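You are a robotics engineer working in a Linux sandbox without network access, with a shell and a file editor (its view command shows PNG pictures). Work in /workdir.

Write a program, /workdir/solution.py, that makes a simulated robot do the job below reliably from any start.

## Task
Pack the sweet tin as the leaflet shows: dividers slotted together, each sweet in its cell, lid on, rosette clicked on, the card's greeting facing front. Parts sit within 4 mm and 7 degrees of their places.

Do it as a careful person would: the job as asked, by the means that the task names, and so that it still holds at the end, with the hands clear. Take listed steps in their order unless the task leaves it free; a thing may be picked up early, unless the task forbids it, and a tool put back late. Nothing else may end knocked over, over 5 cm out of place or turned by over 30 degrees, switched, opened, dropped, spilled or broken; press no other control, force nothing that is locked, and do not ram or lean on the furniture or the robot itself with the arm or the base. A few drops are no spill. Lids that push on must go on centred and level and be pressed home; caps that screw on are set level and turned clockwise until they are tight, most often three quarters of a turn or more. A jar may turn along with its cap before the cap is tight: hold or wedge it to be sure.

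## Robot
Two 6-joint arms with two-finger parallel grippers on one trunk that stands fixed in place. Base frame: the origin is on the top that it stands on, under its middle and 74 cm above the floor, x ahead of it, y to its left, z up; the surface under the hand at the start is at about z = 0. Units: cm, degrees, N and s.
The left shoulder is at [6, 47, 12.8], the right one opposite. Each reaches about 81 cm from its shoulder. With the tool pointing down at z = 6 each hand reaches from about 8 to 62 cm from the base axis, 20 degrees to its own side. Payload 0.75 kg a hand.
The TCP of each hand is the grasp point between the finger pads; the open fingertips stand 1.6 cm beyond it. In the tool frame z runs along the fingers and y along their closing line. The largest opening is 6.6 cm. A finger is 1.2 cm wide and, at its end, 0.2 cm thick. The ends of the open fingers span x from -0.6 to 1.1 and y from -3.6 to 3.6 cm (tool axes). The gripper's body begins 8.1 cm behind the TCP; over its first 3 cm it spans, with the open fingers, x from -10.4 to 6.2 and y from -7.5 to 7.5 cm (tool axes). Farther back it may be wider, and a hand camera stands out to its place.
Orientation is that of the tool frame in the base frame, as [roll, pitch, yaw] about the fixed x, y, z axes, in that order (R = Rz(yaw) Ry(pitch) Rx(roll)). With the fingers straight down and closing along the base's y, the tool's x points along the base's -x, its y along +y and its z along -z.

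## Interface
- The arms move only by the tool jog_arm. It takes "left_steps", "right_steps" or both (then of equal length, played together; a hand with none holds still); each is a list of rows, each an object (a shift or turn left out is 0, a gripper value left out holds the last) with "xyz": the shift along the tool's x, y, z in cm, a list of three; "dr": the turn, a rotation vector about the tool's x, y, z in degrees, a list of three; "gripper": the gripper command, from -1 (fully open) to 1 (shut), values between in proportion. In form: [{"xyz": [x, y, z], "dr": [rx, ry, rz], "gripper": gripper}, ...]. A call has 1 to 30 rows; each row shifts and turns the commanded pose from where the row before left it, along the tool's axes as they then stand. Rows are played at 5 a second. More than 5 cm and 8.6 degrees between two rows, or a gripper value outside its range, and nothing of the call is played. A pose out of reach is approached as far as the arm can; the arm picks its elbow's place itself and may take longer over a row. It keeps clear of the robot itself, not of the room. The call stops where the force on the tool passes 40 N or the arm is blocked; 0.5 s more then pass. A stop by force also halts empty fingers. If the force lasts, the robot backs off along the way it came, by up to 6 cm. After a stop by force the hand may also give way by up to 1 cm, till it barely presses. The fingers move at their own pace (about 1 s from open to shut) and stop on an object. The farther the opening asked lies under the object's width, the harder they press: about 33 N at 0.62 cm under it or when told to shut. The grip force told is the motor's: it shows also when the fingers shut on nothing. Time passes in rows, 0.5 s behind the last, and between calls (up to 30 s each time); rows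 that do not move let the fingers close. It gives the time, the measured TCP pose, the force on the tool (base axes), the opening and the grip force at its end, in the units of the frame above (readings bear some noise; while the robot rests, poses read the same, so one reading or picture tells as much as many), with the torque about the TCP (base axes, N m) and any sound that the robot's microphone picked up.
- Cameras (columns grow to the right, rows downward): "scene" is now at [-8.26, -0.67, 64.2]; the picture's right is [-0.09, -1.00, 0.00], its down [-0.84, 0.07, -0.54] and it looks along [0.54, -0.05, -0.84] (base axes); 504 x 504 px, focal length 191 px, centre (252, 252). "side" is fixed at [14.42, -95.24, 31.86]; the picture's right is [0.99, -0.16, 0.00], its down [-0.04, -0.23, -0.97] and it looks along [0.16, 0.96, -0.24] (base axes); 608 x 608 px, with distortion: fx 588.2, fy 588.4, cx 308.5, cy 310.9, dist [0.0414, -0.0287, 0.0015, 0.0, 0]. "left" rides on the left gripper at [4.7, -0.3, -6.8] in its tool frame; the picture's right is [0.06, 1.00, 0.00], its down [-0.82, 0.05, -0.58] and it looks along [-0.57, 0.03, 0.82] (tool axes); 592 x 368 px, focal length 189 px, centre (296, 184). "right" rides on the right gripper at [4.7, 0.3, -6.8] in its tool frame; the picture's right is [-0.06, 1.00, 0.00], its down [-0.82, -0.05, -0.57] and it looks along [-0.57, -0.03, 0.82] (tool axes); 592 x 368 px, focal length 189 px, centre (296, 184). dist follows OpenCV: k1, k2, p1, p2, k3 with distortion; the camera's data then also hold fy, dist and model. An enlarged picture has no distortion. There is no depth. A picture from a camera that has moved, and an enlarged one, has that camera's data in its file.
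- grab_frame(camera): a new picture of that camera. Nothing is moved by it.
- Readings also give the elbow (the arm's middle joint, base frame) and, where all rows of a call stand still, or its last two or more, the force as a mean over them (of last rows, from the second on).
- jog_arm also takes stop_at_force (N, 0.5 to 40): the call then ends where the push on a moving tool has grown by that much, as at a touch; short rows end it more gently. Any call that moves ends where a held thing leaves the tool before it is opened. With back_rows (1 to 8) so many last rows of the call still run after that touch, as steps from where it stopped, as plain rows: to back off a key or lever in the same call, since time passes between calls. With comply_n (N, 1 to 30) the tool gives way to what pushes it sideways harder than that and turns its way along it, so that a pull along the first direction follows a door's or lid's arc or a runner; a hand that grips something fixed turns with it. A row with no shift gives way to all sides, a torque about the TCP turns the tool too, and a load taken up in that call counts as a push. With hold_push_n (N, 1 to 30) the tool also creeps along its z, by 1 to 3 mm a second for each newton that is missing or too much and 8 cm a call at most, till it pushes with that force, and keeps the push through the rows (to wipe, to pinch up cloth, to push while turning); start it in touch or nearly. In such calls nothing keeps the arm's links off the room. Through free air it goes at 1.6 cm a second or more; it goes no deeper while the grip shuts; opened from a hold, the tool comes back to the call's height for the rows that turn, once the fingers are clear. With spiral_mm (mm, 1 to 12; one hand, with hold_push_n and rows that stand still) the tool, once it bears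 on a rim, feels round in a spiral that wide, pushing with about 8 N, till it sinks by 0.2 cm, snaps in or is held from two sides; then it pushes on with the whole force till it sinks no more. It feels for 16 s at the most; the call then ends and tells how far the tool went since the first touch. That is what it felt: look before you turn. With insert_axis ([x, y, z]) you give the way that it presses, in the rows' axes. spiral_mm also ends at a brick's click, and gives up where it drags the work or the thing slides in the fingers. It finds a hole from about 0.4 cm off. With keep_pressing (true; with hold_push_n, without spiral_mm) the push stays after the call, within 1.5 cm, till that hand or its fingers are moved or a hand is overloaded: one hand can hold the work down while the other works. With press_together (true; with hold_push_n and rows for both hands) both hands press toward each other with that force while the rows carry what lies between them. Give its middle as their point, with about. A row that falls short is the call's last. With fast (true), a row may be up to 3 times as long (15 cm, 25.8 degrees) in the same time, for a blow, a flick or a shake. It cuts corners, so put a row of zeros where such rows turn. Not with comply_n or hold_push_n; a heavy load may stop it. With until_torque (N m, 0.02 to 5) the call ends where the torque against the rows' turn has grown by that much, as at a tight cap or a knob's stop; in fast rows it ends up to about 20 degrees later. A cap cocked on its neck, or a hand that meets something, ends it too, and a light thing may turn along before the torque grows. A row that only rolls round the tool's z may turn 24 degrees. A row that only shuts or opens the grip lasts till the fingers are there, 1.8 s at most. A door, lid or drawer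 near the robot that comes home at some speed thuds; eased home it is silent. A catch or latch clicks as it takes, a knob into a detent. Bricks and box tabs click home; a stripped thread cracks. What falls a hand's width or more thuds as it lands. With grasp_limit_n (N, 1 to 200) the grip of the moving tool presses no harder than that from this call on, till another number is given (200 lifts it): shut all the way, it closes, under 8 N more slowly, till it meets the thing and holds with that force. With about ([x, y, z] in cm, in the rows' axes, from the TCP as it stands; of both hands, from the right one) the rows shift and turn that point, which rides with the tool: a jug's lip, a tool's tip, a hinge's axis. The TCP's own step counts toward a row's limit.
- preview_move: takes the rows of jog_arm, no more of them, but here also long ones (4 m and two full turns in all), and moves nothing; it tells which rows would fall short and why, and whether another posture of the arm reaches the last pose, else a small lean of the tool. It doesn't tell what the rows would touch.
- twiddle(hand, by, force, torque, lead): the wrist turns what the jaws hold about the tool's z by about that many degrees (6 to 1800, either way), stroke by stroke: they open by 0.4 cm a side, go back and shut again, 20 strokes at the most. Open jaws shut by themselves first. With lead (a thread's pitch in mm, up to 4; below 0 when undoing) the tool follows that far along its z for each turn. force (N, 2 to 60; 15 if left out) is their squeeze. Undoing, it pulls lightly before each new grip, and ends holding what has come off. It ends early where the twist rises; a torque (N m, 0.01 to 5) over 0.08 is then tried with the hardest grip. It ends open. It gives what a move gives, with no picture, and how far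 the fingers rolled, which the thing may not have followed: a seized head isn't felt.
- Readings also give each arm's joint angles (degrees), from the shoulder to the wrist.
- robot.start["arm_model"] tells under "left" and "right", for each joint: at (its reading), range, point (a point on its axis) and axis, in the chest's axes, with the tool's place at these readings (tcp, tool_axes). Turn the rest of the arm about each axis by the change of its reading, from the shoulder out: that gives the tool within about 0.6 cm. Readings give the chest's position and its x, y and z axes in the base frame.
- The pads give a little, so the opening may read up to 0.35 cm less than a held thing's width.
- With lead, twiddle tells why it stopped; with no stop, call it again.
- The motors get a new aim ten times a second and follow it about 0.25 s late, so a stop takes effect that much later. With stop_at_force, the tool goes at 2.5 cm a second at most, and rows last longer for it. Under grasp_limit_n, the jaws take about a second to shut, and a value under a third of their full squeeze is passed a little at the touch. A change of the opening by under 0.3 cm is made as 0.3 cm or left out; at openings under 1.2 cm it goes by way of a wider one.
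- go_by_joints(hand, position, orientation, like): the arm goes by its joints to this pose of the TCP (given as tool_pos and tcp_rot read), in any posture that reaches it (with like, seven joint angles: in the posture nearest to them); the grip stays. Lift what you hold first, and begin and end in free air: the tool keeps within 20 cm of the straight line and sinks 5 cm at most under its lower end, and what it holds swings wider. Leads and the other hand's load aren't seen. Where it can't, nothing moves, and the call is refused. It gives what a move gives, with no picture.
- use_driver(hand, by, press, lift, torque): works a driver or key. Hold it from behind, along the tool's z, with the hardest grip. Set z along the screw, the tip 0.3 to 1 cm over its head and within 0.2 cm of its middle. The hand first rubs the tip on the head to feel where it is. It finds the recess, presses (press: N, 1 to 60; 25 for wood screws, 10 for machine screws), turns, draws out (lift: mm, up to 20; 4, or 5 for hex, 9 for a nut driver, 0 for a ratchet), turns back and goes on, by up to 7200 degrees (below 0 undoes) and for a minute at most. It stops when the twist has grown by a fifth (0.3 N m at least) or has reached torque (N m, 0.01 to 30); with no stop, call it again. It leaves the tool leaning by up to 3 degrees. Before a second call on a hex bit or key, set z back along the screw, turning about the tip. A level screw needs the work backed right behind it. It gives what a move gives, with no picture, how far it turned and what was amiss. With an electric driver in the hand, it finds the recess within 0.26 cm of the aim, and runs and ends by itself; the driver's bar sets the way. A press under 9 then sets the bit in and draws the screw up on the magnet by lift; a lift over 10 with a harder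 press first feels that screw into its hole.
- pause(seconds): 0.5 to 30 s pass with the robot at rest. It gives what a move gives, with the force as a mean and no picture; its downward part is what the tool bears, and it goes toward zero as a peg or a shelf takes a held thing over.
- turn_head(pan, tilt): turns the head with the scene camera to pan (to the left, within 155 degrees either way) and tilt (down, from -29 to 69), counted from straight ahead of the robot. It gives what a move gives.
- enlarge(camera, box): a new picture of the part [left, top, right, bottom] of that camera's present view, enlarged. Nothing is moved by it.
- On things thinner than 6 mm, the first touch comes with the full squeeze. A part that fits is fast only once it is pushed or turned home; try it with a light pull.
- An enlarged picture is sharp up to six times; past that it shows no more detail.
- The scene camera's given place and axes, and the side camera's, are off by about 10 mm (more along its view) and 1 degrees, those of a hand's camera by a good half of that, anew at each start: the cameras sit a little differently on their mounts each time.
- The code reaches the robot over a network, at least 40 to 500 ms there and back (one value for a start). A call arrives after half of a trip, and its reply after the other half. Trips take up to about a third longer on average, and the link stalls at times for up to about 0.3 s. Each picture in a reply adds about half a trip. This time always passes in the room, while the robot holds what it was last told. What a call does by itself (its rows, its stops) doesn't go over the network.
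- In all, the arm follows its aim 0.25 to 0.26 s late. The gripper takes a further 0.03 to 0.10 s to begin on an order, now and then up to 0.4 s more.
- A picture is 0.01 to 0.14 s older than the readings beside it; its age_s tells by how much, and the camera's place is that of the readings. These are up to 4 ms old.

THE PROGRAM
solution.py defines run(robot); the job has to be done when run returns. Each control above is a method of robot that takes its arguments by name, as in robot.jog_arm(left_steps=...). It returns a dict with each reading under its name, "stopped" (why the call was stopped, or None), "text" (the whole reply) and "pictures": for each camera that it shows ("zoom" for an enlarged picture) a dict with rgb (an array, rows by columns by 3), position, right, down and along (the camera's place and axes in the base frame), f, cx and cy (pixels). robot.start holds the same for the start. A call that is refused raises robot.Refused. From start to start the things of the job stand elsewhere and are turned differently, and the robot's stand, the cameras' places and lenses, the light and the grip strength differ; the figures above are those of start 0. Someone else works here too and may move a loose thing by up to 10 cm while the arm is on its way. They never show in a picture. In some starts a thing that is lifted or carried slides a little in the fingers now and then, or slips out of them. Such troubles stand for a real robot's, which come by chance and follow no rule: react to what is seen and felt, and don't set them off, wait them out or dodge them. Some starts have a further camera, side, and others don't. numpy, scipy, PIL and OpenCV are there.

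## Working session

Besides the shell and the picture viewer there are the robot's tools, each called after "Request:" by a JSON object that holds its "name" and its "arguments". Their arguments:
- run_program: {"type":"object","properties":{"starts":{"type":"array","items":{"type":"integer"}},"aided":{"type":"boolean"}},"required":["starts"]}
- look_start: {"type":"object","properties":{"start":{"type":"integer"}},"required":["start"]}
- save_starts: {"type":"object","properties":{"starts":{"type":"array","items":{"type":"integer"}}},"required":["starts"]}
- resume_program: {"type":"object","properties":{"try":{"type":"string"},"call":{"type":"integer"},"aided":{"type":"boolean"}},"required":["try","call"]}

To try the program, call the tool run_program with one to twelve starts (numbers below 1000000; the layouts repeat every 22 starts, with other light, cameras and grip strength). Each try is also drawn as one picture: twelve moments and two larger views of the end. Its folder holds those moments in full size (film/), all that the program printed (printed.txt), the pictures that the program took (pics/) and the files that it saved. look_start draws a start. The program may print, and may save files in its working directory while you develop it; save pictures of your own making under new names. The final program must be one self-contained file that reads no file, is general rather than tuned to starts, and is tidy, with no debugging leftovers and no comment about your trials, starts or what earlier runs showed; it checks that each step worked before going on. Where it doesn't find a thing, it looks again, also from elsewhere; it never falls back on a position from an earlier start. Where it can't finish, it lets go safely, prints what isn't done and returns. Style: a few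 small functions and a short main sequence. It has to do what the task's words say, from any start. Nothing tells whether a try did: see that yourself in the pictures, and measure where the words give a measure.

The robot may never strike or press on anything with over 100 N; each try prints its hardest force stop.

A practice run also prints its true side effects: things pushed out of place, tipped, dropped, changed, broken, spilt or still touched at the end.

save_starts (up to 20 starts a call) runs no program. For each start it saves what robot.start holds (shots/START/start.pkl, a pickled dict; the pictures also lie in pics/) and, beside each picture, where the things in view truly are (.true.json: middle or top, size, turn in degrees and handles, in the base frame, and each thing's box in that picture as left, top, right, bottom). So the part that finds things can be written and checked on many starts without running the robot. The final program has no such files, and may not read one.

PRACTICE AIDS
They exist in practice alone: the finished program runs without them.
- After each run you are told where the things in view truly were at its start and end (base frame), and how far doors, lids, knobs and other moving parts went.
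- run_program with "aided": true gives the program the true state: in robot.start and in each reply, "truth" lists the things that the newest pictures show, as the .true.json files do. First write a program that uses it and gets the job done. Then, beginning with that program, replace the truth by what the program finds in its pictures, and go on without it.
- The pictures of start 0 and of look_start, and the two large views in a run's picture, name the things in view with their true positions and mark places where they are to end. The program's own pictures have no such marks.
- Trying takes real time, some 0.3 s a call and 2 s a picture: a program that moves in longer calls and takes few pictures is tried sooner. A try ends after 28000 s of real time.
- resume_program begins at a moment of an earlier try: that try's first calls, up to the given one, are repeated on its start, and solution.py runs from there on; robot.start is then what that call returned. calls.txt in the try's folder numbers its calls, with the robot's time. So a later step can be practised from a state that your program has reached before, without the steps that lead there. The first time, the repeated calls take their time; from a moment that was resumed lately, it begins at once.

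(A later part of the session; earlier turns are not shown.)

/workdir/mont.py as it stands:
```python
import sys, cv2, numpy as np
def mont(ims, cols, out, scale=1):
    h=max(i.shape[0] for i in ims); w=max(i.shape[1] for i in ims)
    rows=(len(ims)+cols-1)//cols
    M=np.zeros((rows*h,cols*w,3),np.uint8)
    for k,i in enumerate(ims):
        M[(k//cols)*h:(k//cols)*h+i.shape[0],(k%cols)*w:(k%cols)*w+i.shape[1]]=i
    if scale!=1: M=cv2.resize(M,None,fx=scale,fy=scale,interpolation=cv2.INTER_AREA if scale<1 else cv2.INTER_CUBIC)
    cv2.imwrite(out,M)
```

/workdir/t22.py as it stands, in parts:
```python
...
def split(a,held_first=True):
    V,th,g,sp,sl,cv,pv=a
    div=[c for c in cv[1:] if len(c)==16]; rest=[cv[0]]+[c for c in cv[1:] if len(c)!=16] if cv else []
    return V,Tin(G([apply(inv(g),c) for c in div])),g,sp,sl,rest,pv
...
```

Request:
{"name": "run_program", "arguments": {"starts": [143,144,145,146,147,148,149,150,151,152,153,154]}}

```text
start 143: the program ran to its end; ended at 1176 s after 918 calls; force stops 0; side effects: none; picture: runs/055_start143/film.png
truly, at the start (base frame, cm): sweet tin middle [41.6, -4.0, 2.3], turned -94.0 degrees; long divider middle [47.8, 25.5, 1.6], turned -90.0 degrees; long divider middle [51.3, 25.5, 1.6], turned -90.0 degrees; short divider middle [25.3, -28.0, 1.6], turned -90.0 degrees; short divider middle [28.7, -28.0, 1.6], turned -90.0 degrees; short divider middle [32.1, -28.0, 1.6], turned -90.0 degrees; carrot barfi middle [16.0, 32.2, 1.7], turned -85.0 degrees; pista peda middle [26.8, 22.0, 2.1], turned 4.0 degrees; coconut laddoo middle [26.8, 15.0, 2.1], turned 98.0 degrees; carrot barfi middle [24.5, 36.2, 2.1], turned 97.0 degrees; besan laddoo middle [30.5, 33.7, 2.1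], turned -147.0 degrees; carrot barfi middle [40.8, 36.0, 2.1], turned 51.0 degrees; besan laddoo middle [19.7, 20.2, 1.7], turned -50.0 degrees; pista peda middle [33.8, 22.0, 2.1], turned -121.0 degrees; coconut laddoo middle [33.8, 15.0, 2.1], turned 4.0 degrees; besan laddoo middle [40.8, 29.0, 2.1], turned 98.0 degrees
truly, at the end (base frame, cm): sweet tin middle [20.5, -2.4, 2.3], turned -92.0 degrees; long divider middle [23.3, -2.6, 1.8], turned -92.0 degrees; long divider middle [17.8, -2.4, 1.8], turned -92.0 degrees; short divider middle [20.6, 3.0, 1.8], turned 178.0 degrees; short divider middle [20.4, -8.0, 1.8], turned 178.0 degrees; short divider middle [20.5, -2.5, 1.8], turned 178.0 degrees; carrot barfi middle [20.6, 0.2, 2.3], turned -70.0 degrees; pista peda middle [26.1, 0.1, 2.3], turned 49.0 degrees; coconut laddoo middle [15.5, 6.1, 2.3], turned 113.0 degrees; carrot barfi middle [25.8, -10.9, 2.3], turned -99.0 degrees; besan laddoo middle [20.4, -5.2, 2.3], turned -163.0 degrees; carrot barfi middle [26.2, 5.8, 2.3], turned -69.0 degrees; besan laddoo middle [20.7, 6.0, 2.3], turned -51.0 degrees; pista peda middle [14.9, -5.0, 2.3], turned -107.0 degrees; coconut laddoo middle [26.0, -5.3, 2.3], turned 19.0 degrees; besan laddoo middle [15.1, 0.5, 2.3], turned 98.0 degrees

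start 144: the program ran to its end; ended at 1293 s after 984 calls; force stops 0; side effects: none; picture: runs/055_start144/film.png
truly, at the start (base frame, cm): sweet tin middle [43.6, 1.1, 2.3], turned -86.0 degrees; long divider middle [47.8, 30.5, 1.6], turned -90.0 degrees; long divider middle [51.3, 30.5, 1.6], turned -90.0 degrees; short divider middle [25.3, -23.0, 1.6], turned -90.0 degrees; short divider middle [28.7, -23.0, 1.6], turned -90.0 degrees; short divider middle [32.1, -23.0, 1.6], turned -90.0 degrees; carrot barfi middle [27.4, 38.4, 2.1], turned 96.0 degrees; pista peda middle [26.8, 32.7, 2.1], turned -101.0 degrees; coconut laddoo middle [26.8, 20.0, 2.1], turned 98.0 degrees; carrot barfi middle [33.8, 41.0, 2.1], turned -168.0 degrees; besan laddoo middle [16.5, 22.6, 1.7], turned -16.0 degrees; carrot barfi middle [40.8, 41.0, 2.1], turned 51.0 degrees; besan laddoo middle [12.6, 30.5, 1.7], turned 173.0 degrees; pista peda middle [20.5, 34.8, 1.7], turned -177.0 degrees; coconut laddoo middle [33.8, 20.0, 2.1], turned 4.0 degrees; besan laddoo middle [40.8, 34.0, 2.1], turned 98.0 degrees
truly, at the end (base frame, cm): sweet tin middle [20.4, -0.5, 2.3], turned -90.0 degrees; long divider middle [23.1, -0.6, 1.8], turned -90.0 degrees; long divider middle [17.7, -0.5, 1.8], turned -90.0 degrees; short divider middle [20.4, 5.0, 1.8], turned 180.0 degrees; short divider middle [20.3, -6.1, 1.8], turned 180.0 degrees; short divider middle [20.4, -0.6, 1.8], turned 180.0 degrees; carrot barfi middle [20.4, 2.3, 2.3], turned 82.0 degrees; pista peda middle [20.4, -8.7, 2.3], turned -25.0 degrees; coconut laddoo middle [14.9, -8.7, 2.3], turned -157.0 degrees; carrot barfi middle [25.9, 7.7, 2.3], turned 57.0 degrees; besan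 laddoo middle [20.4, -3.3, 2.3], turned 14.0 degrees; carrot barfi middle [25.8, -8.9, 2.3], turned -158.0 degrees; besan laddoo middle [14.9, 2.3, 2.3], turned -140.0 degrees; pista peda middle [14.8, -3.3, 2.3], turned -159.0 degrees; coconut laddoo middle [25.8, -3.4, 2.3], turned 20.0 degrees; besan laddoo middle [20.4, 7.8, 2.3], turned 66.0 degrees

start 145: the program ran to its end; ended at 1522 s after 1112 calls; force stops 0; side effects: none; picture: runs/055_start145/film.png
truly, at the start (base frame, cm): sweet tin middle [43.0, 5.7, 2.3], turned -92.0 degrees; long divider middle [47.8, 35.5, 1.6], turned -90.0 degrees; long divider middle [51.3, 35.5, 1.6], turned -90.0 degrees; short divider middle [25.3, -18.0, 1.6], turned -90.0 degrees; short divider middle [28.7, -18.0, 1.6], turned -90.0 degrees; short divider middle [32.1, -18.0, 1.6], turned -90.0 degrees; carrot barfi middle [14.9, 32.0, 1.7], turned 157.0 degrees; pista peda middle [26.8, 32.0, 2.1], turned 4.0 degrees; coconut laddoo middle [26.8, 25.0, 2.1], turned 98.0 degrees; carrot barfi middle [18.9, 50.2, 1.7], turned 128.0 degrees; besan laddoo middle [26.8, 39.0, 2.1], turned -43.0 degrees; carrot barfi middle [40.8, 46.0, 2.1], turned 51.0 degrees; besan laddoo middle [33.3, 44.9, 2.1], turned -155.0 degrees; pista peda middle [33.8, 32.0, 2.1], turned -121.0 degrees; coconut laddoo middle [33.8, 25.0, 2.1], turned 4.0 degrees; besan laddoo middle [40.8, 39.0, 2.1], turned 98.0 degrees
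truly, at the end (base frame, cm): sweet tin middle [20.6, 4.2, 2.3], turned -90.0 degrees; long divider middle [23.3, 4.1, 1.8], turned -90.0 degrees; long divider middle [17.8, 4.1, 1.8], turned -90.0 degrees; short divider middle [20.7, 9.7, 1.8], turned 180.0 degrees; short divider middle [20.6, -1.4, 1.8], turned 180.0 degrees; short divider middle [20.6, 4.1, 1.8], turned 180.0 degrees; carrot barfi middle [26.2, -4.0, 2.3], turned -7.0 degrees; pista peda middle [20.5, -4.1, 2.3], turned -56.0 degrees; coconut laddoo middle [26.0, 1.3, 2.3], turned 144.0 degrees; carrot barfi middle [20.6, 6.9, 2.3], turned 68.0 degrees; besan laddoo middle [20.6, 1.4, 2.3], turned -73.0 degrees; carrot barfi middle [26.1, 12.6, 2.3], turned -82.0 degrees; besan laddoo middle [20.6, 12.7, 2.3], turned 146.0 degrees; pista peda middle [26.1, 6.9, 2.3], turned -91.0 degrees; coconut laddoo middle [15.1, -4.0, 2.3], turned 94.0 degrees; besan laddoo middle [15.0, 7.0, 2.3], turned 83.0 degrees

start 146: the program ran to its end; ended at 1738 s after 966 calls; force stops 0; side effects: none; picture: runs/055_start146/film.png
truly, at the start (base frame, cm): sweet tin middle [40.5, 0.9, 2.3], turned -96.0 degrees; long divider middle [47.8, 30.5, 1.6], turned -90.0 degrees; long divider middle [51.3, 30.5, 1.6], turned -90.0 degrees; short divider middle [25.3, -23.0, 1.6], turned -90.0 degrees; short divider middle [28.7, -23.0, 1.6], turned -90.0 degrees; short divider middle [32.1, -23.0, 1.6], turned -90.0 degrees; carrot barfi middle [26.8, 41.0, 2.1], turned -90.0 degrees; pista peda middle [16.4, 28.0, 1.7], turned 22.0 degrees; coconut laddoo middle [26.8, 20.0, 2.1], turned 98.0 degrees; carrot barfi middle [33.8, 41.0, 2.1], turned -168.0 degrees; besan laddoo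 middle [26.8, 34.0, 2.1], turned -43.0 degrees; carrot barfi middle [40.8, 41.0, 2.1], turned 51.0 degrees; besan laddoo middle [33.1, 28.6, 2.1], turned 72.0 degrees; pista peda middle [12.8, 36.1, 1.7], turned 122.0 degrees; coconut laddoo middle [33.8, 20.0, 2.1], turned 4.0 degrees; besan laddoo middle [40.8, 34.0, 2.1], turned 98.0 degrees
truly, at the end (base frame, cm): sweet tin middle [20.2, 0.6, 2.3], turned -90.0 degrees; long divider middle [23.0, 0.5, 1.8], turned -90.0 degrees; long divider middle [17.5, 0.5, 1.8], turned -90.0 degrees; short divider middle [20.3, 6.1, 1.8], turned -180.0 degrees; short divider middle [20.3, -5.0, 1.8], turned -180.0 degrees; short divider middle [20.3, 0.5, 1.8], turned -180.0 degrees; carrot barfi middle [20.2, 3.4, 2.3], turned -120.0 degrees; pista peda middle [20.3, -7.8, 2.3], turned 21.0 degrees; coconut laddoo middle [14.8, -7.7, 2.3], turned -158.0 degrees; carrot barfi middle [25.6, 8.8, 2.3], turned 72.0 degrees; besan laddoo middle [20.2, 9.0, 2.3], turned -72.0 degrees; carrot barfi middle [25.6, -7.6, 2.3], turned -159.0 degrees; besan laddoo middle [20.2, -2.2, 2.3], turned 57.0 degrees; pista peda middle [14.7, -2.2, 2.3], turned 151.0 degrees; coconut laddoo middle [25.8, -2.2, 2.3], turned 48.0 degrees; besan laddoo middle [14.6, 3.3, 2.3], turned 82.0 degrees

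start 147: the program ran to its end; ended at 1162 s after 884 calls; force stops 0; side effects: none; picture: runs/055_start147/film.png
truly, at the start (base frame, cm): sweet tin middle [40.5, -3.3, 2.3], turned -93.0 degrees; long divider middle [47.8, 25.5, 1.6], turned -90.0 degrees; long divider middle [51.3, 25.5, 1.6], turned -90.0 degrees; short divider middle [25.3, -28.0, 1.6], turned -90.0 degrees; short divider middle [28.7, -28.0, 1.6], turned -90.0 degrees; short divider middle [32.1, -28.0, 1.6], turned -90.0 degrees; carrot barfi middle [15.6, 22.4, 1.7], turned 164.0 degrees; pista peda middle [26.8, 22.0, 2.1], turned 4.0 degrees; coconut laddoo middle [26.8, 15.0, 2.1], turned 98.0 degrees; carrot barfi middle [12.1, 28.5, 1.7], turned 100.0 degrees; besan laddoo middle [28.0, 34.4, 2.1], turned -176.0 degrees; carrot barfi middle [40.8, 36.0, 2.1], turned 51.0 degrees; besan laddoo middle [29.5, 28.1, 2.1], turned -112.0 degrees; pista peda middle [19.9, 30.1, 1.7], turned -74.0 degrees; coconut laddoo middle [33.8, 15.0, 2.1], turned 4.0 degrees; besan laddoo middle [40.8, 29.0, 2.1], turned 98.0 degrees
truly, at the end (base frame, cm): sweet tin middle [20.1, -2.3, 2.3], turned -91.0 degrees; long divider middle [22.8, -2.4, 1.8], turned -91.0 degrees; long divider middle [17.3, -2.3, 1.8], turned -91.0 degrees; short divider middle [20.2, 3.2, 1.8], turned 179.0 degrees; short divider middle [20.0, -7.9, 1.8], turned 179.0 degrees; short divider middle [20.0, -2.4, 1.8], turned 179.0 degrees; carrot barfi middle [20.2, 0.4, 2.3], turned -166.0 degrees; pista peda middle [25.6, 0.3, 2.3], turned 49.0 degrees; coconut laddoo middle [14.7, 6.1, 2.3], turned 112.0 degrees; carrot barfi middle [25.7, 6.0, 2.3], turned 40.0 degrees; besan laddoo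 middle [20.1, 6.0, 2.3], turned 153.0 degrees; carrot barfi middle [25.4, -10.6, 2.3], turned -160.0 degrees; besan laddoo middle [14.5, 0.5, 2.3], turned -98.0 degrees; pista peda middle [14.6, -5.1, 2.3], turned -44.0 degrees; coconut laddoo middle [14.4, -10.4, 2.3], turned 93.0 degrees; besan laddoo middle [20.0, -5.1, 2.3], turned 82.0 degrees

start 148: the program ran to its end; ended at 1488 s after 1121 calls; force stops 0; side effects: none; picture: runs/055_start148/film.png
truly, at the start (base frame, cm): sweet tin middle [43.7, 0.7, 2.3], turned -89.0 degrees; long divider middle [47.8, 30.5, 1.6], turned -90.0 degrees; long divider middle [51.3, 30.5, 1.6], turned -90.0 degrees; short divider middle [25.3, -23.0, 1.6], turned -90.0 degrees; short divider middle [28.7, -23.0, 1.6], turned -90.0 degrees; short divider middle [32.1, -23.0, 1.6], turned -90.0 degrees; carrot barfi middle [18.2, 35.3, 1.7], turned 162.0 degrees; pista peda middle [27.3, 28.7, 2.1], turned 100.0 degrees; coconut laddoo middle [26.8, 20.0, 2.1], turned 98.0 degrees; carrot barfi middle [27.7, 35.3, 2.1], turned 15.0 degrees; besan laddoo middle [20.4, 43.6, 1.7], turned -54.0 degrees; carrot barfi middle [40.8, 41.0, 2.1], turned 51.0 degrees; besan laddoo middle [12.6, 23.1, 1.7], turned -178.0 degrees; pista peda middle [34.2, 34.8, 2.1], turned -42.0 degrees; coconut laddoo middle [33.8, 20.0, 2.1], turned 4.0 degrees; besan laddoo middle [40.8, 34.0, 2.1], turned 98.0 degrees
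truly, at the end (base frame, cm): sweet tin middle [20.3, 0.2, 2.3], turned -89.0 degrees; long divider middle [23.0, 0.3, 1.8], turned -89.0 degrees; long divider middle [17.5, 0.0, 1.8], turned -89.0 degrees; short divider middle [20.2, 5.6, 1.8], turned -178.0 degrees; short divider middle [20.3, -5.4, 1.8], turned -178.0 degrees; short divider middle [20.3, 0.2, 1.8], turned -178.0 degrees; carrot barfi middle [20.2, 2.8, 2.3], turned 164.0 degrees; pista peda middle [20.5, -8.0, 2.3], turned 87.0 degrees; coconut laddoo middle [14.9, -8.2, 2.3], turned -172.0 degrees; carrot barfi middle [25.6, 8.6, 2.3], turned -90.0 degrees; besan laddoo middle [14.7, 2.8, 2.3], turned -67.0 degrees; carrot barfi middle [25.8, -8.0, 2.3], turned -159.0 degrees; besan laddoo middle [20.2, 8.5, 2.3], turned -161.0 degrees; pista peda middle [14.8, -2.6, 2.3], turned -41.0 degrees; coconut laddoo middle [25.8, -2.5, 2.3], turned 50.0 degrees; besan laddoo middle [20.4, -2.5, 2.3], turned 69.0 degrees

start 149: the program ran to its end; ended at 2419 s after 1433 calls; force stops 0; side effects: none; picture: runs/055_start149/film.png
truly, at the start (base frame, cm): sweet tin middle [37.8, -4.3, 2.3], turned -86.0 degrees; long divider middle [42.8, 25.5, 1.6], turned -90.0 degrees; long divider middle [46.3, 25.5, 1.6], turned -90.0 degrees; short divider middle [20.3, -28.0, 1.6], turned -90.0 degrees; short divider middle [23.7, -28.0, 1.6], turned -90.0 degrees; short divider middle [27.1, -28.0, 1.6], turned -90.0 degrees; carrot barfi middle [26.4, 37.6, 2.1], turned 96.0 degrees; pista peda middle [7.4, 30.3, 1.7], turned 103.0 degrees; coconut laddoo middle [21.8, 15.0, 2.1], turned 98.0 degrees; carrot barfi middle [9.3, 23.4, 1.7], turned -6.0 degrees; besan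 laddoo middle [19.5, 37.3, 2.1], turned -176.0 degrees; carrot barfi middle [35.8, 36.0, 2.1], turned 51.0 degrees; besan laddoo middle [22.5, 31.1, 2.1], turned 92.0 degrees; pista peda middle [28.7, 28.7, 2.1], turned 50.0 degrees; coconut laddoo middle [28.8, 15.0, 2.1], turned 4.0 degrees; besan laddoo middle [35.8, 29.0, 2.1], turned 98.0 degrees
truly, at the end (base frame, cm): sweet tin middle [18.8, -2.2, 2.3], turned -92.0 degrees; long divider middle [21.5, -2.4, 1.8], turned -92.0 degrees; long divider middle [16.0, -2.2, 1.8], turned -92.0 degrees; short divider middle [19.0, 3.2, 1.8], turned 178.0 degrees; short divider middle [18.6, -7.8, 1.8], turned 178.0 degrees; short divider middle [18.7, -2.3, 1.8], turned 178.0 degrees; carrot barfi middle [18.9, 0.6, 2.3], turned 61.0 degrees; pista peda middle [13.3, -5.0, 2.3], turned 146.0 degrees; coconut laddoo middle [13.6, 6.2, 2.3], turned 111.0 degrees; carrot barfi middle [24.0, -10.8, 2.3], turned -158.0 degrees; besan laddoo middle [13.4, 0.6, 2.3], turned -177.0 degrees; carrot barfi middle [24.5, 5.9, 2.3], turned -70.0 degrees; besan laddoo middle [18.7, -4.9, 2.3], turned 90.0 degrees; pista peda middle [24.4, 0.3, 2.3], turned 78.0 degrees; coconut laddoo middle [13.0, -10.2, 2.3], turned 123.0 degrees; besan laddoo middle [19.1, 6.1, 2.3], turned 69.0 degrees

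start 150: the program ran to its end; ended at 1287 s after 935 calls; force stops 0; side effects: none; picture: runs/055_start150/film.png
truly, at the start (base frame, cm): sweet tin middle [42.4, 1.3, 2.3], turned -90.0 degrees; long divider middle [38.5, 39.8, 1.6], turned 0.0 degrees; long divider middle [38.5, 43.3, 1.6], turned 0.0 degrees; short divider middle [25.3, -23.0, 1.6], turned -90.0 degrees; short divider middle [28.7, -23.0, 1.6], turned -90.0 degrees; short divider middle [32.1, -23.0, 1.6], turned -90.0 degrees; carrot barfi middle [11.6, 32.8, 1.7], turned 26.0 degrees; pista peda middle [19.2, 40.1, 1.7], turned -85.0 degrees; coconut laddoo middle [49.0, 18.8, 2.1], turned -172.0 degrees; carrot barfi middle [28.0, 25.8, 2.1], turned -78.0 degrees; besan laddoo middle [19.3, 24.2, 1.7], turned -109.0 degrees; carrot barfi middle [28.0, 32.8, 2.1], turned 141.0 degrees; besan laddoo middle [35.3, 21.3, 2.1], turned 52.0 degrees; pista peda middle [42.0, 25.8, 2.1], turned -31.0 degrees; coconut laddoo middle [49.0, 25.8, 2.1], turned 94.0 degrees; besan laddoo middle [35.0, 32.8, 2.1], turned -172.0 degrees
truly, at the end (base frame, cm): sweet tin middle [19.9, 1.2, 2.3], turned -89.0 degrees; long divider middle [17.2, 1.1, 1.8], turned -89.0 degrees; long divider middle [22.7, 1.2, 1.8], turned -89.0 degrees; short divider middle [19.9, 6.6, 1.8], turned -179.0 degrees; short divider middle [20.0, -4.4, 1.8], turned -179.0 degrees; short divider middle [19.9, 1.1, 1.8], turned -179.0 degrees; carrot barfi middle [19.9, 3.9, 2.3], turned 57.0 degrees; pista peda middle [14.4, -1.7, 2.3], turned -85.0 degrees; coconut laddoo middle [14.5, -7.1, 2.3], turned -172.0 degrees; carrot barfi middle [25.2, 9.6, 2.3], turned -167.0 degrees; besan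 laddoo middle [19.7, 9.6, 2.3], turned -108.0 degrees; carrot barfi middle [25.6, -6.9, 2.3], turned -53.0 degrees; besan laddoo middle [14.4, 3.7, 2.3], turned 68.0 degrees; pista peda middle [25.3, 4.0, 2.3], turned 0.0 degrees; coconut laddoo middle [25.4, -1.5, 2.3], turned 125.0 degrees; besan laddoo middle [20.0, -1.6, 2.3], turned 173.0 degrees

start 151: the program ran to its end; ended at 1304 s after 951 calls; force stops 0; side effects: none; picture: runs/055_start151/film.png
truly, at the start (base frame, cm): sweet tin middle [41.2, -3.6, 2.3], turned -97.0 degrees; long divider middle [47.8, 25.5, 1.6], turned -90.0 degrees; long divider middle [51.3, 25.5, 1.6], turned -90.0 degrees; short divider middle [25.3, -28.0, 1.6], turned -90.0 degrees; short divider middle [28.7, -28.0, 1.6], turned -90.0 degrees; short divider middle [32.1, -28.0, 1.6], turned -90.0 degrees; carrot barfi middle [30.2, 37.3, 2.1], turned -45.0 degrees; pista peda middle [12.3, 20.6, 1.7], turned 27.0 degrees; coconut laddoo middle [26.8, 15.0, 2.1], turned 98.0 degrees; carrot barfi middle [19.8, 25.3, 1.7], turned 95.0 degrees; besan laddoo middle [27.0, 22.1, 2.1], turned 151.0 degrees; carrot barfi middle [40.8, 36.0, 2.1], turned 51.0 degrees; besan laddoo middle [20.3, 17.8, 1.7], turned 95.0 degrees; pista peda middle [33.8, 22.0, 2.1], turned -121.0 degrees; coconut laddoo middle [33.8, 15.0, 2.1], turned 4.0 degrees; besan laddoo middle [40.8, 29.0, 2.1], turned 98.0 degrees
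truly, at the end (base frame, cm): sweet tin middle [18.5, -2.3, 2.3], turned -90.0 degrees; long divider middle [21.2, -2.4, 1.8], turned -90.0 degrees; long divider middle [15.7, -2.4, 1.8], turned -90.0 degrees; short divider middle [18.5, 3.1, 1.8], turned 180.0 degrees; short divider middle [18.5, -7.9, 1.8], turned 180.0 degrees; short divider middle [18.4, -2.5, 1.8], turned -180.0 degrees; carrot barfi middle [18.4, 0.3, 2.3], turned -60.0 degrees; pista peda middle [23.9, 0.4, 2.3], turned 100.0 degrees; coconut laddoo middle [13.1, -10.6, 2.3], turned -158.0 degrees; carrot barfi middle [24.0, -10.6, 2.3], turned -73.0 degrees; besan laddoo middle [12.9, 0.5, 2.3], turned 166.0 degrees; carrot barfi middle [24.1, 5.9, 2.3], turned -70.0 degrees; besan laddoo middle [18.5, -5.2, 2.3], turned 110.0 degrees; pista peda middle [18.4, -10.6, 2.3], turned 58.0 degrees; coconut laddoo middle [13.0, 6.0, 2.3], turned 3.0 degrees; besan laddoo middle [18.5, 6.0, 2.3], turned 68.0 degrees

start 152: the program ran to its end; ended at 1257 s after 966 calls; force stops 0; side effects: none; picture: runs/055_start152/film.png
truly, at the start (base frame, cm): sweet tin middle [34.9, -4.3, 2.3], turned -97.0 degrees; long divider middle [42.8, 25.5, 1.6], turned -90.0 degrees; long divider middle [46.3, 25.5, 1.6], turned -90.0 degrees; short divider middle [20.3, -28.0, 1.6], turned -90.0 degrees; short divider middle [23.7, -28.0, 1.6], turned -90.0 degrees; short divider middle [27.1, -28.0, 1.6], turned -90.0 degrees; carrot barfi middle [21.8, 36.0, 2.1], turned -90.0 degrees; pista peda middle [8.4, 32.8, 1.7], turned 149.0 degrees; coconut laddoo middle [21.8, 15.0, 2.1], turned 98.0 degrees; carrot barfi middle [20.7, 21.3, 2.1], turned 53.0 degrees; besan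 laddoo middle [10.3, 19.1, 1.7], turned -71.0 degrees; carrot barfi middle [35.8, 36.0, 2.1], turned 51.0 degrees; besan laddoo middle [28.8, 29.0, 2.1], turned 145.0 degrees; pista peda middle [27.4, 20.9, 2.1], turned -118.0 degrees; coconut laddoo middle [28.8, 15.0, 2.1], turned 4.0 degrees; besan laddoo middle [35.8, 29.0, 2.1], turned 98.0 degrees
truly, at the end (base frame, cm): sweet tin middle [19.6, -2.0, 2.3], turned -92.0 degrees; long divider middle [22.3, -2.2, 1.8], turned -92.0 degrees; long divider middle [16.8, -2.0, 1.8], turned -92.0 degrees; short divider middle [19.7, 3.4, 1.8], turned 178.0 degrees; short divider middle [19.4, -7.6, 1.8], turned 179.0 degrees; short divider middle [19.5, -2.1, 1.8], turned 178.0 degrees; carrot barfi middle [19.6, 0.8, 2.3], turned -104.0 degrees; pista peda middle [13.9, -4.7, 2.3], turned -152.0 degrees; coconut laddoo middle [14.3, 6.4, 2.3], turned 112.0 degrees; carrot barfi middle [25.2, 6.2, 2.3], turned -23.0 degrees; besan laddoo middle [14.1, 0.9, 2.3], turned 4.0 degrees; carrot barfi middle [24.9, -10.4, 2.3], turned -159.0 degrees; besan laddoo middle [19.5, -4.7, 2.3], turned 145.0 degrees; pista peda middle [19.4, -10.2, 2.3], turned 62.0 degrees; coconut laddoo middle [13.8, -10.1, 2.3], turned 108.0 degrees; besan laddoo middle [19.7, 6.4, 2.3], turned 68.0 degrees

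start 153: the program ran to its end; ended at 1349 s after 968 calls; force stops 0; side effects: none; picture: runs/055_start153/film.png
truly, at the start (base frame, cm): sweet tin middle [40.3, 1.7, 2.3], turned -96.0 degrees; long divider middle [47.8, 30.5, 1.6], turned -90.0 degrees; long divider middle [51.3, 30.5, 1.6], turned -90.0 degrees; short divider middle [25.3, -23.0, 1.6], turned -90.0 degrees; short divider middle [28.7, -23.0, 1.6], turned -90.0 degrees; short divider middle [32.1, -23.0, 1.6], turned -90.0 degrees; carrot barfi middle [12.8, 25.6, 1.7], turned -65.0 degrees; pista peda middle [18.2, 41.2, 1.7], turned -65.0 degrees; coconut laddoo middle [26.8, 20.0, 2.1], turned 98.0 degrees; carrot barfi middle [25.3, 36.3, 2.1], turned 79.0 degrees; besan laddoo middle [26.9, 27.1, 2.1], turned 137.0 degrees; carrot barfi middle [40.8, 41.0, 2.1], turned 51.0 degrees; besan laddoo middle [33.8, 34.0, 2.1], turned 145.0 degrees; pista peda middle [19.5, 27.7, 1.7], turned 155.0 degrees; coconut laddoo middle [33.8, 20.0, 2.1], turned 4.0 degrees; besan laddoo middle [40.8, 34.0, 2.1], turned 98.0 degrees
truly, at the end (base frame, cm): sweet tin middle [19.8, -0.7, 2.3], turned -91.0 degrees; long divider middle [22.5, -0.9, 1.8], turned -90.0 degrees; long divider middle [17.0, -0.8, 1.8], turned -90.0 degrees; short divider middle [19.8, 4.6, 1.8], turned 179.0 degrees; short divider middle [19.8, -6.4, 1.8], turned 180.0 degrees; short divider middle [19.7, -0.9, 1.8], turned 180.0 degrees; carrot barfi middle [25.2, 7.3, 2.3], turned -123.0 degrees; pista peda middle [14.2, -3.6, 2.3], turned -51.0 degrees; coconut laddoo middle [14.3, 7.5, 2.3], turned 98.0 degrees; carrot barfi middle [25.2, -9.1, 2.3], turned -116.0 degrees; besan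 laddoo middle [19.8, 7.6, 2.3], turned 123.0 degrees; carrot barfi middle [19.9, 2.0, 2.3], turned 22.0 degrees; besan laddoo middle [14.2, 2.0, 2.3], turned 143.0 degrees; pista peda middle [19.7, -9.0, 2.3], turned -9.0 degrees; coconut laddoo middle [25.2, -3.7, 2.3], turned 22.0 degrees; besan laddoo middle [19.7, -3.7, 2.3], turned 68.0 degrees

start 154: the program ran to its end; ended at 1509 s after 970 calls; force stops 0; side effects: none; picture: runs/055_start154/film.png
truly, at the start (base frame, cm): sweet tin middle [37.6, -2.7, 2.3], turned -90.0 degrees; long divider middle [42.8, 25.5, 1.6], turned -90.0 degrees; long divider middle [46.3, 25.5, 1.6], turned -90.0 degrees; short divider middle [20.2, -27.6, 1.6], turned -90.0 degrees; short divider middle [23.6, -27.6, 1.6], turned -90.0 degrees; short divider middle [27.0, -27.6, 1.6], turned -90.0 degrees; carrot barfi middle [28.3, 31.4, 2.1], turned 180.0 degrees; pista peda middle [8.5, 23.3, 1.7], turned 55.0 degrees; coconut laddoo middle [21.8, 15.0, 2.1], turned 98.0 degrees; carrot barfi middle [15.1, 19.5, 1.7], turned -160.0 degrees; besan laddoo middle [11.7, 30.7, 1.7], turned 67.0 degrees; carrot barfi middle [35.8, 36.0, 2.1], turned 51.0 degrees; besan laddoo middle [29.1, 22.8, 2.1], turned 87.0 degrees; pista peda middle [21.4, 27.7, 2.1], turned 114.0 degrees; coconut laddoo middle [28.8, 15.0, 2.1], turned 4.0 degrees; besan laddoo middle [35.8, 29.0, 2.1], turned 98.0 degrees
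truly, at the end (base frame, cm): sweet tin middle [19.5, -1.9, 2.3], turned -90.0 degrees; long divider middle [22.3, -2.0, 1.8], turned -90.0 degrees; long divider middle [16.8, -2.0, 1.8], turned -90.0 degrees; short divider middle [19.5, 3.5, 1.8], turned 180.0 degrees; short divider middle [19.5, -7.5, 1.8], turned -180.0 degrees; short divider middle [19.5, -2.0, 1.8], turned 180.0 degrees; carrot barfi middle [25.0, 6.4, 2.3], turned 75.0 degrees; pista peda middle [19.5, -10.2, 2.3], turned -96.0 degrees; coconut laddoo middle [25.1, -4.8, 2.3], turned 127.0 degrees; carrot barfi middle [19.4, 0.8, 2.3], turned -130.0 degrees; besan laddoo middle [14.0, 0.8, 2.3], turned 113.0 degrees; carrot barfi middle [24.9, -10.2, 2.3], turned -159.0 degrees; besan laddoo middle [19.5, 6.2, 2.3], turned 71.0 degrees; pista peda middle [25.1, 0.7, 2.3], turned 158.0 degrees; coconut laddoo middle [14.0, -10.2, 2.3], turned 107.0 degrees; besan laddoo middle [19.4, -4.7, 2.3], turned 82.0 degrees
```

```bash
cd /workdir; cmp solution.py final_055.py && echo same; wc -c runs/055_*/printed.txt; head -5 runs/055_start149/calls.txt | cut -c1-250; for d in runs/055_*; do echo $d $(grep -c -i "left the tool" $d/calls.txt) $(grep -c -i "thud" $d/calls.txt) $(grep -c -i "snap" $d/calls.txt) $(grep -c turn_head $d/calls.txt); done; ls runs/055_start149; ls runs/055_start149/pics | wc -l
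```

```text
same
0 runs/055_start143/printed.txt
0 runs/055_start144/printed.txt
0 runs/055_start145/printed.txt
0 runs/055_start146/printed.txt
0 runs/055_start147/printed.txt
0 runs/055_start148/printed.txt
0 runs/055_start149/printed.txt
0 runs/055_start150/printed.txt
0 runs/055_start151/printed.txt
0 runs/055_start152/printed.txt
0 runs/055_start153/printed.txt
0 runs/055_start154/printed.txt
0 total
1 1.1 s go_by_joints
2 4.6 s jog_arm
3 5.8 s go_by_joints
4 9.1 s jog_arm
5 10.6 s turn_head
runs/055_start143 0 0 0 4
runs/055_start144 0 0 0 5
runs/055_start145 0 0 0 5
runs/055_start146 0 0 0 5
runs/055_start147 0 0 0 4
runs/055_start148 0 0 0 5
runs/055_start149 0 0 0 8
runs/055_start150 0 0 0 5
runs/055_start151 0 0 0 5
runs/055_start152 0 0 0 5
runs/055_start153 0 0 0 5
runs/055_start154 0 0 0 4
calls.txt
film
film.png
pics
printed.txt
solution.py
1348
```

```bash
cd /workdir; cat > t30.py <<'E'
import numpy as np
# tin x y turn | long x2 | short x3 | sweets in the reported order
R={
143:"20.5 -2.4 -92|23.3 -2.6 17.8 -2.4|20.6 3.0 20.4 -8.0 20.5 -2.5|20.6 0.2 26.1 0.1 15.5 6.1 25.8 -10.9 20.4 -5.2 26.2 5.8 20.7 6.0 14.9 -5.0 26.0 -5.3 15.1 0.5",
144:"20.4 -0.5 -90|23.1 -0.6 17.7 -0.5|20.4 5.0 20.3 -6.1 20.4 -0.6|20.4 2.3 20.4 -8.7 14.9 -8.7 25.9 7.7 20.4 -3.3 25.8 -8.9 14.9 2.3 14.8 -3.3 25.8 -3.4 20.4 7.8",
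145:"20.6 4.2 -90|23.3 4.1 17.8 4.1|20.7 9.7 20.6 -1.4 20.6 4.1|26.2 -4.0 20.5 -4.1 26.0 1.3 20.6 6.9 20.6 1.4 26.1 12.6 20.6 12.7 26.1 6.9 15.1 -4.0 15.0 7.0",
146:"20.2 0.6 -90|23.0 0.5 17.5 0.5|20.3 6.1 20.3 -5.0 20.3 0.5|20.2 3.4 20.3 -7.8 14.8 -7.7 25.6 8.8 20.2 9.0 25.6 -7.6 20.2 -2.2 14.7 -2.2 25.8 -2.2 14.6 3.3",
147:"20.1 -2.3 -91|22.8 -2.4 17.3 -2.3|20.2 3.2 20.0 -7.9 20.0 -2.4|20.2 0.4 25.6 0.3 14.7 6.1 25.7 6.0 20.1 6.0 25.4 -10.6 14.5 0.5 14.6 -5.1 14.4 -10.4 20.0 -5.1",
148:"20.3 0.2 -89|23.0 0.3 17.5 0.0|20.2 5.6 20.3 -5.4 20.3 0.2|20.2 2.8 20.5 -8.0 14.9 -8.2 25.6 8.6 14.7 2.8 25.8 -8.0 20.2 8.5 14.8 -2.6 25.8 -2.5 20.4 -2.5",
149:"18.8 -2.2 -92|21.5 -2.4 16.0 -2.2|19.0 3.2 18.6 -7.8 18.7 -2.3|18.9 0.6 13.3 -5.0 13.6 6.2 24.0 -10.8 13.4 0.6 24.5 5.9 18.7 -4.9 24.4 0.3 13.0 -10.2 19.1 6.1",
150:"19.9 1.2 -89|17.2 1.1 22.7 1.2|19.9 6.6 20.0 -4.4 19.9 1.1|19.9 3.9 14.4 -1.7 14.5 -7.1 25.2 9.6 19.7 9.6 25.6 -6.9 14.4 3.7 25.3 4.0 25.4 -1.5 20.0 -1.6",
151:"18.5 -2.3 -90|21.2 -2.4 15.7 -2.4|18.5 3.1 18.5 -7.9 18.4 -2.5|18.4 0.3 23.9 0.4 13.1 -10.6 24.0 -10.6 12.9 0.5 24.1 5.9 18.5 -5.2 18.4 -10.6 13.0 6.0 18.5 6.0",
152:"19.6 -2.0 -92|22.3 -2.2 16.8 -2.0|19.7 3.4 19.4 -7.6 19.5 -2.1|19.6 0.8 13.9 -4.7 14.3 6.4 25.2 6.2 14.1 0.9 24.9 -10.4 19.5 -4.7 19.4 -10.2 13.8 -10.1 19.7 6.4",
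153:"19.8 -0.7 -91|22.5 -0.9 17.0 -0.8|19.8 4.6 19.8 -6.4 19.7 -0.9|25.2 7.3 14.2 -3.6 14.3 7.5 25.2 -9.1 19.8 7.6 19.9 2.0 14.2 2.0 19.7 -9.0 25.2 -3.7 19.7 -3.7",
154:"19.5 -1.9 -90|22.3 -2.0 16.8 -2.0|19.5 3.5 19.5 -7.5 19.5 -2.0|25.0 6.4 19.5 -10.2 25.1 -4.8 19.4 0.8 14.0 0.8 24.9 -10.2 19.5 6.2 25.1 0.7 14.0 -10.2 19.4 -4.7"}
CH=['RGWR','YRYG','WYGW']; order='RGWRYRYGWY'
for k,s in R.items():
    t,l,sh,sw=[np.array(p.split(),float) for p in s.split('|')]
    a=np.radians(t[2]); M=np.array([[np.cos(a),np.sin(a)],[-np.sin(a),np.cos(a)]])
    f=lambda p:(p.reshape(-1,2)-t[:2])@M.T
    el=max(min(np.hypot(p[0],p[1]-y) for y in(2.75,-2.75)) for p in f(l))
    es=max(min(np.hypot(p[0]-x,p[1]) for x in(5.5,0,-5.5)) for p in f(sh))
    e=[min(np.hypot(p[0]-(5.5*c-8.25),p[1]-(5.5-5.5*r)) for r in range(3) for c in range(4) if CH[r][c]==o) for p,o in zip(f(sw),order)]
    print(k,'long %.2f short %.2f sweets (right kind of cell) %.2f'%(el,es,max(e)))
E
python t30.py
cat > t31.py <<'E'
import sys,glob,cv2,json,numpy as np
sys.path.insert(0,'/workdir')
from mont import mont
ims=[]
for d in sorted(glob.glob('/workdir/runs/%s_*'%sys.argv[1])):
    F=sorted(glob.glob(d+'/pics/*.png'),key=lambda f:int(f.split('/')[-1].split('_')[0]))
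    print(d,[f.split('/')[-1] for f in F[-3:]])
    im=cv2.imread(F[-2]); cv2.putText(im,d[-3:],(5,25),0,.8,(0,255,255),2); ims.append(im)
mont(ims,3,'/workdir/v/a.png')
E
python t31.py 055
```

```text
143 long 0.12 short 0.14 sweets (right kind of cell) 0.22
144 long 0.11 short 0.14 sweets (right kind of cell) 0.18
145 long 0.11 short 0.10 sweets (right kind of cell) 0.25
146 long 0.11 short 0.14 sweets (right kind of cell) 0.18
147 long 0.07 short 0.14 sweets (right kind of cell) 0.16
148 long 0.16 short 0.14 sweets (right kind of cell) 0.16
149 long 0.11 short 0.14 sweets (right kind of cell) 0.26
150 long 0.07 short 0.14 sweets (right kind of cell) 0.16
151 long 0.11 short 0.22 sweets (right kind of cell) 0.18
152 long 0.11 short 0.14 sweets (right kind of cell) 0.24
153 long 0.16 short 0.22 sweets (right kind of cell) 0.29
154 long 0.11 short 0.10 sweets (right kind of cell) 0.18
/workdir/runs/055_start143 ['962_zoom.png', '968_right.png', '969_zoom.png']
/workdir/runs/055_start144 ['1028_zoom.png', '1034_right.png', '1035_zoom.png']
/workdir/runs/055_start145 ['1159_zoom.png', '1166_right.png', '1167_zoom.png']
/workdir/runs/055_start146 ['1019_zoom.png', '1025_right.png', '1026_zoom.png']
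/workdir/runs/055_start147 ['930_zoom.png', '936_right.png', '937_zoom.png']
/workdir/runs/055_start148 ['1167_zoom.png', '1176_right.png', '1177_zoom.png']
/workdir/runs/055_start149 ['1486_zoom.png', '1495_right.png', '1496_zoom.png']
/workdir/runs/055_start150 ['978_zoom.png', '986_right.png', '987_zoom.png']
/workdir/runs/055_start151 ['994_zoom.png', '1003_right.png', '1004_zoom.png']
/workdir/runs/055_start152 ['1011_zoom.png', '1017_right.png', '1018_zoom.png']
/workdir/runs/055_start153 ['1014_zoom.png', '1020_right.png', '1021_zoom.png']
/workdir/runs/055_start154 ['1016_zoom.png', '1027_right.png', '1028_zoom.png']
```

View /workdir/v/a.png

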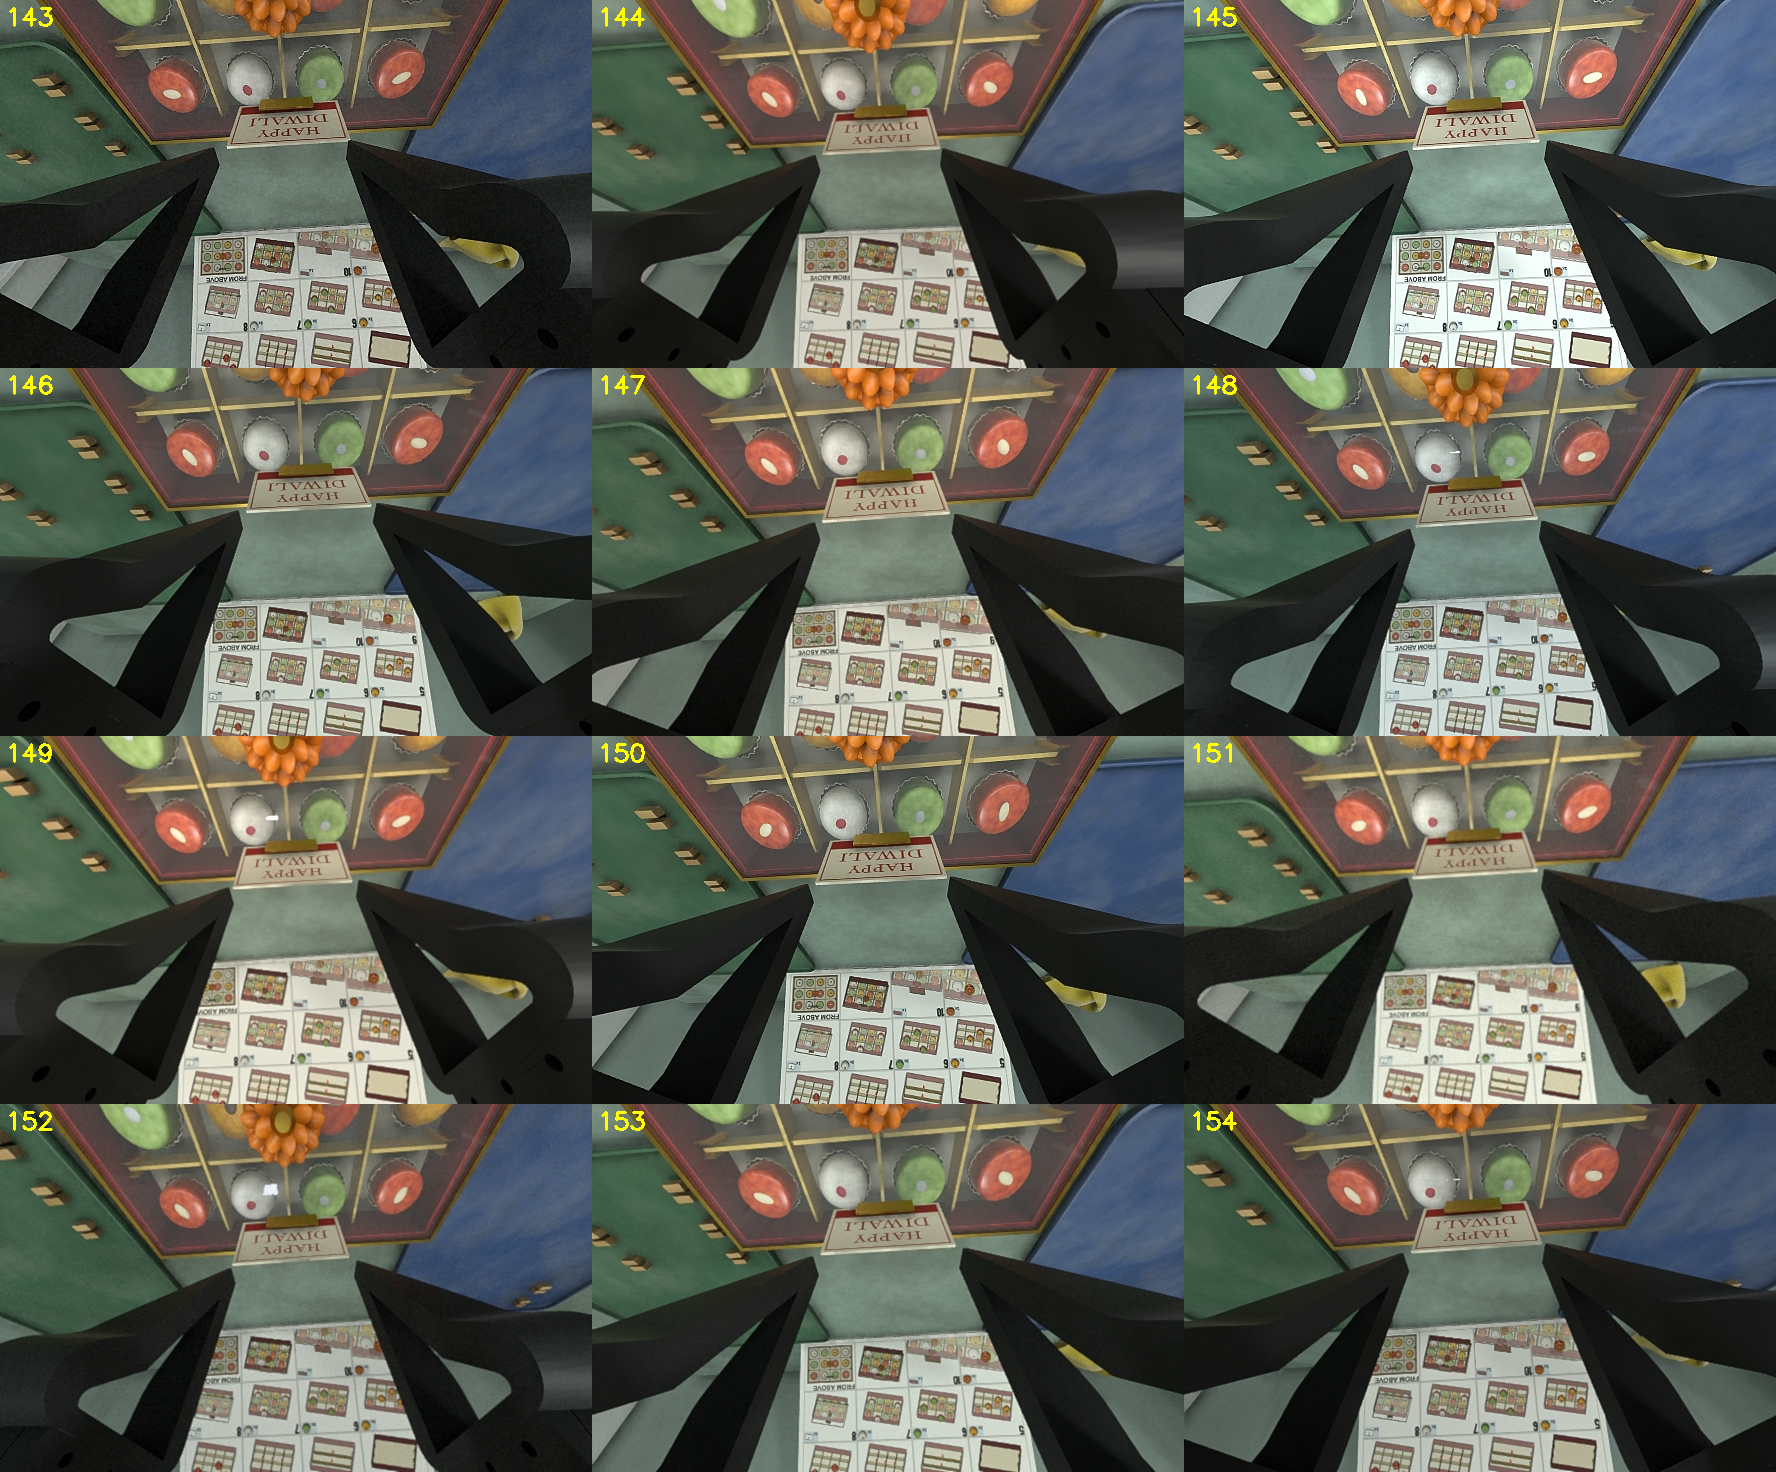

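```bash
cd /workdir; cat > t32.py <<'E'
import sys,glob,cv2,json,numpy as np
sys.path.insert(0,'/workdir')
from mont import mont
def info(d):
    C=[l.split() for l in open(d+'/calls.txt') if l.strip()]
    F=sorted([f for f in glob.glob(d+'/pics/*.png') if '/000_' not in f],key=lambda f:int(f.split('/')[-1].split('_')[0]))
    K=[i for i,c in enumerate(C) if c[3] in('grab_frame','enlarge')]
    assert len(K)==len(F),(len(K),len(F))
    return C,dict(zip(K,F))
if __name__=='__main__':
    ims=[]
    for d in sorted(glob.glob('/workdir/runs/%s_*'%sys.argv[1])):
        C,P=info(d); H=[i for i,c in enumerate(C) if c[3]=='turn_head']
        # a retry is followed by a survey (a second scene picture right after the tin's)
        rows=[(i+1,C[i][1],[c[3][:4] for c in C[i+1:i+6]].count('grab'),P[i+3].split('_')[-1] if i+3 in P else '-') for i in H]
        print(d[-3:],len(C),[(r[0],r[1]) for r in rows])
        for i in H[3:]:
            im=cv2.resize(cv2.imread(P[i+2]),None,fx=.62,fy=.62,interpolation=cv2.INTER_AREA); cv2.putText(im,'%s c%d'%(d[-3:],i+1),(5,22),0,.7,(0,255,255),2); ims.append(im)
    mont(ims,6,'/workdir/v/a.png')
E
python t32.py 055
```

```text
143 918 [(5, '9.3'), (41, '50.9'), (85, '123.2'), (783, '1001.9')]
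144 984 [(5, '9.4'), (44, '57.8'), (88, '132.6'), (404, '514.3'), (823, '1075.7')]
145 1112 [(5, '8.0'), (42, '53.0'), (86, '128.2'), (874, '1191.1'), (1076, '1469.0')]
146 966 [(5, '10.2'), (34, '53.4'), (71, '115.1'), (116, '211.1'), (826, '1482.0')]
147 884 [(5, '9.2'), (42, '53.5'), (86, '127.6'), (753, '989.7')]
148 1121 [(5, '9.3'), (34, '37.3'), (71, '80.9'), (116, '155.7'), (914, '1206.3')]
149 1433 [(5, '10.6'), (41, '69.3'), (85, '163.7'), (257, '420.5'), (534, '842.8'), (561, '886.7'), (1245, '2083.8'), (1287, '2159.1')]
150 935 [(5, '9.9'), (42, '57.9'), (86, '135.3'), (779, '1081.6'), (845, '1170.1')]
151 951 [(5, '9.7'), (43, '58.2'), (87, '133.8'), (627, '856.0'), (807, '1106.6')]
152 966 [(5, '9.4'), (43, '54.7'), (87, '128.6'), (581, '747.7'), (835, '1086.6')]
153 968 [(5, '8.9'), (44, '60.1'), (88, '138.0'), (680, '952.1'), (830, '1156.8')]
154 970 [(5, '10.3'), (42, '62.6'), (86, '146.4'), (811, '1263.4')]
```

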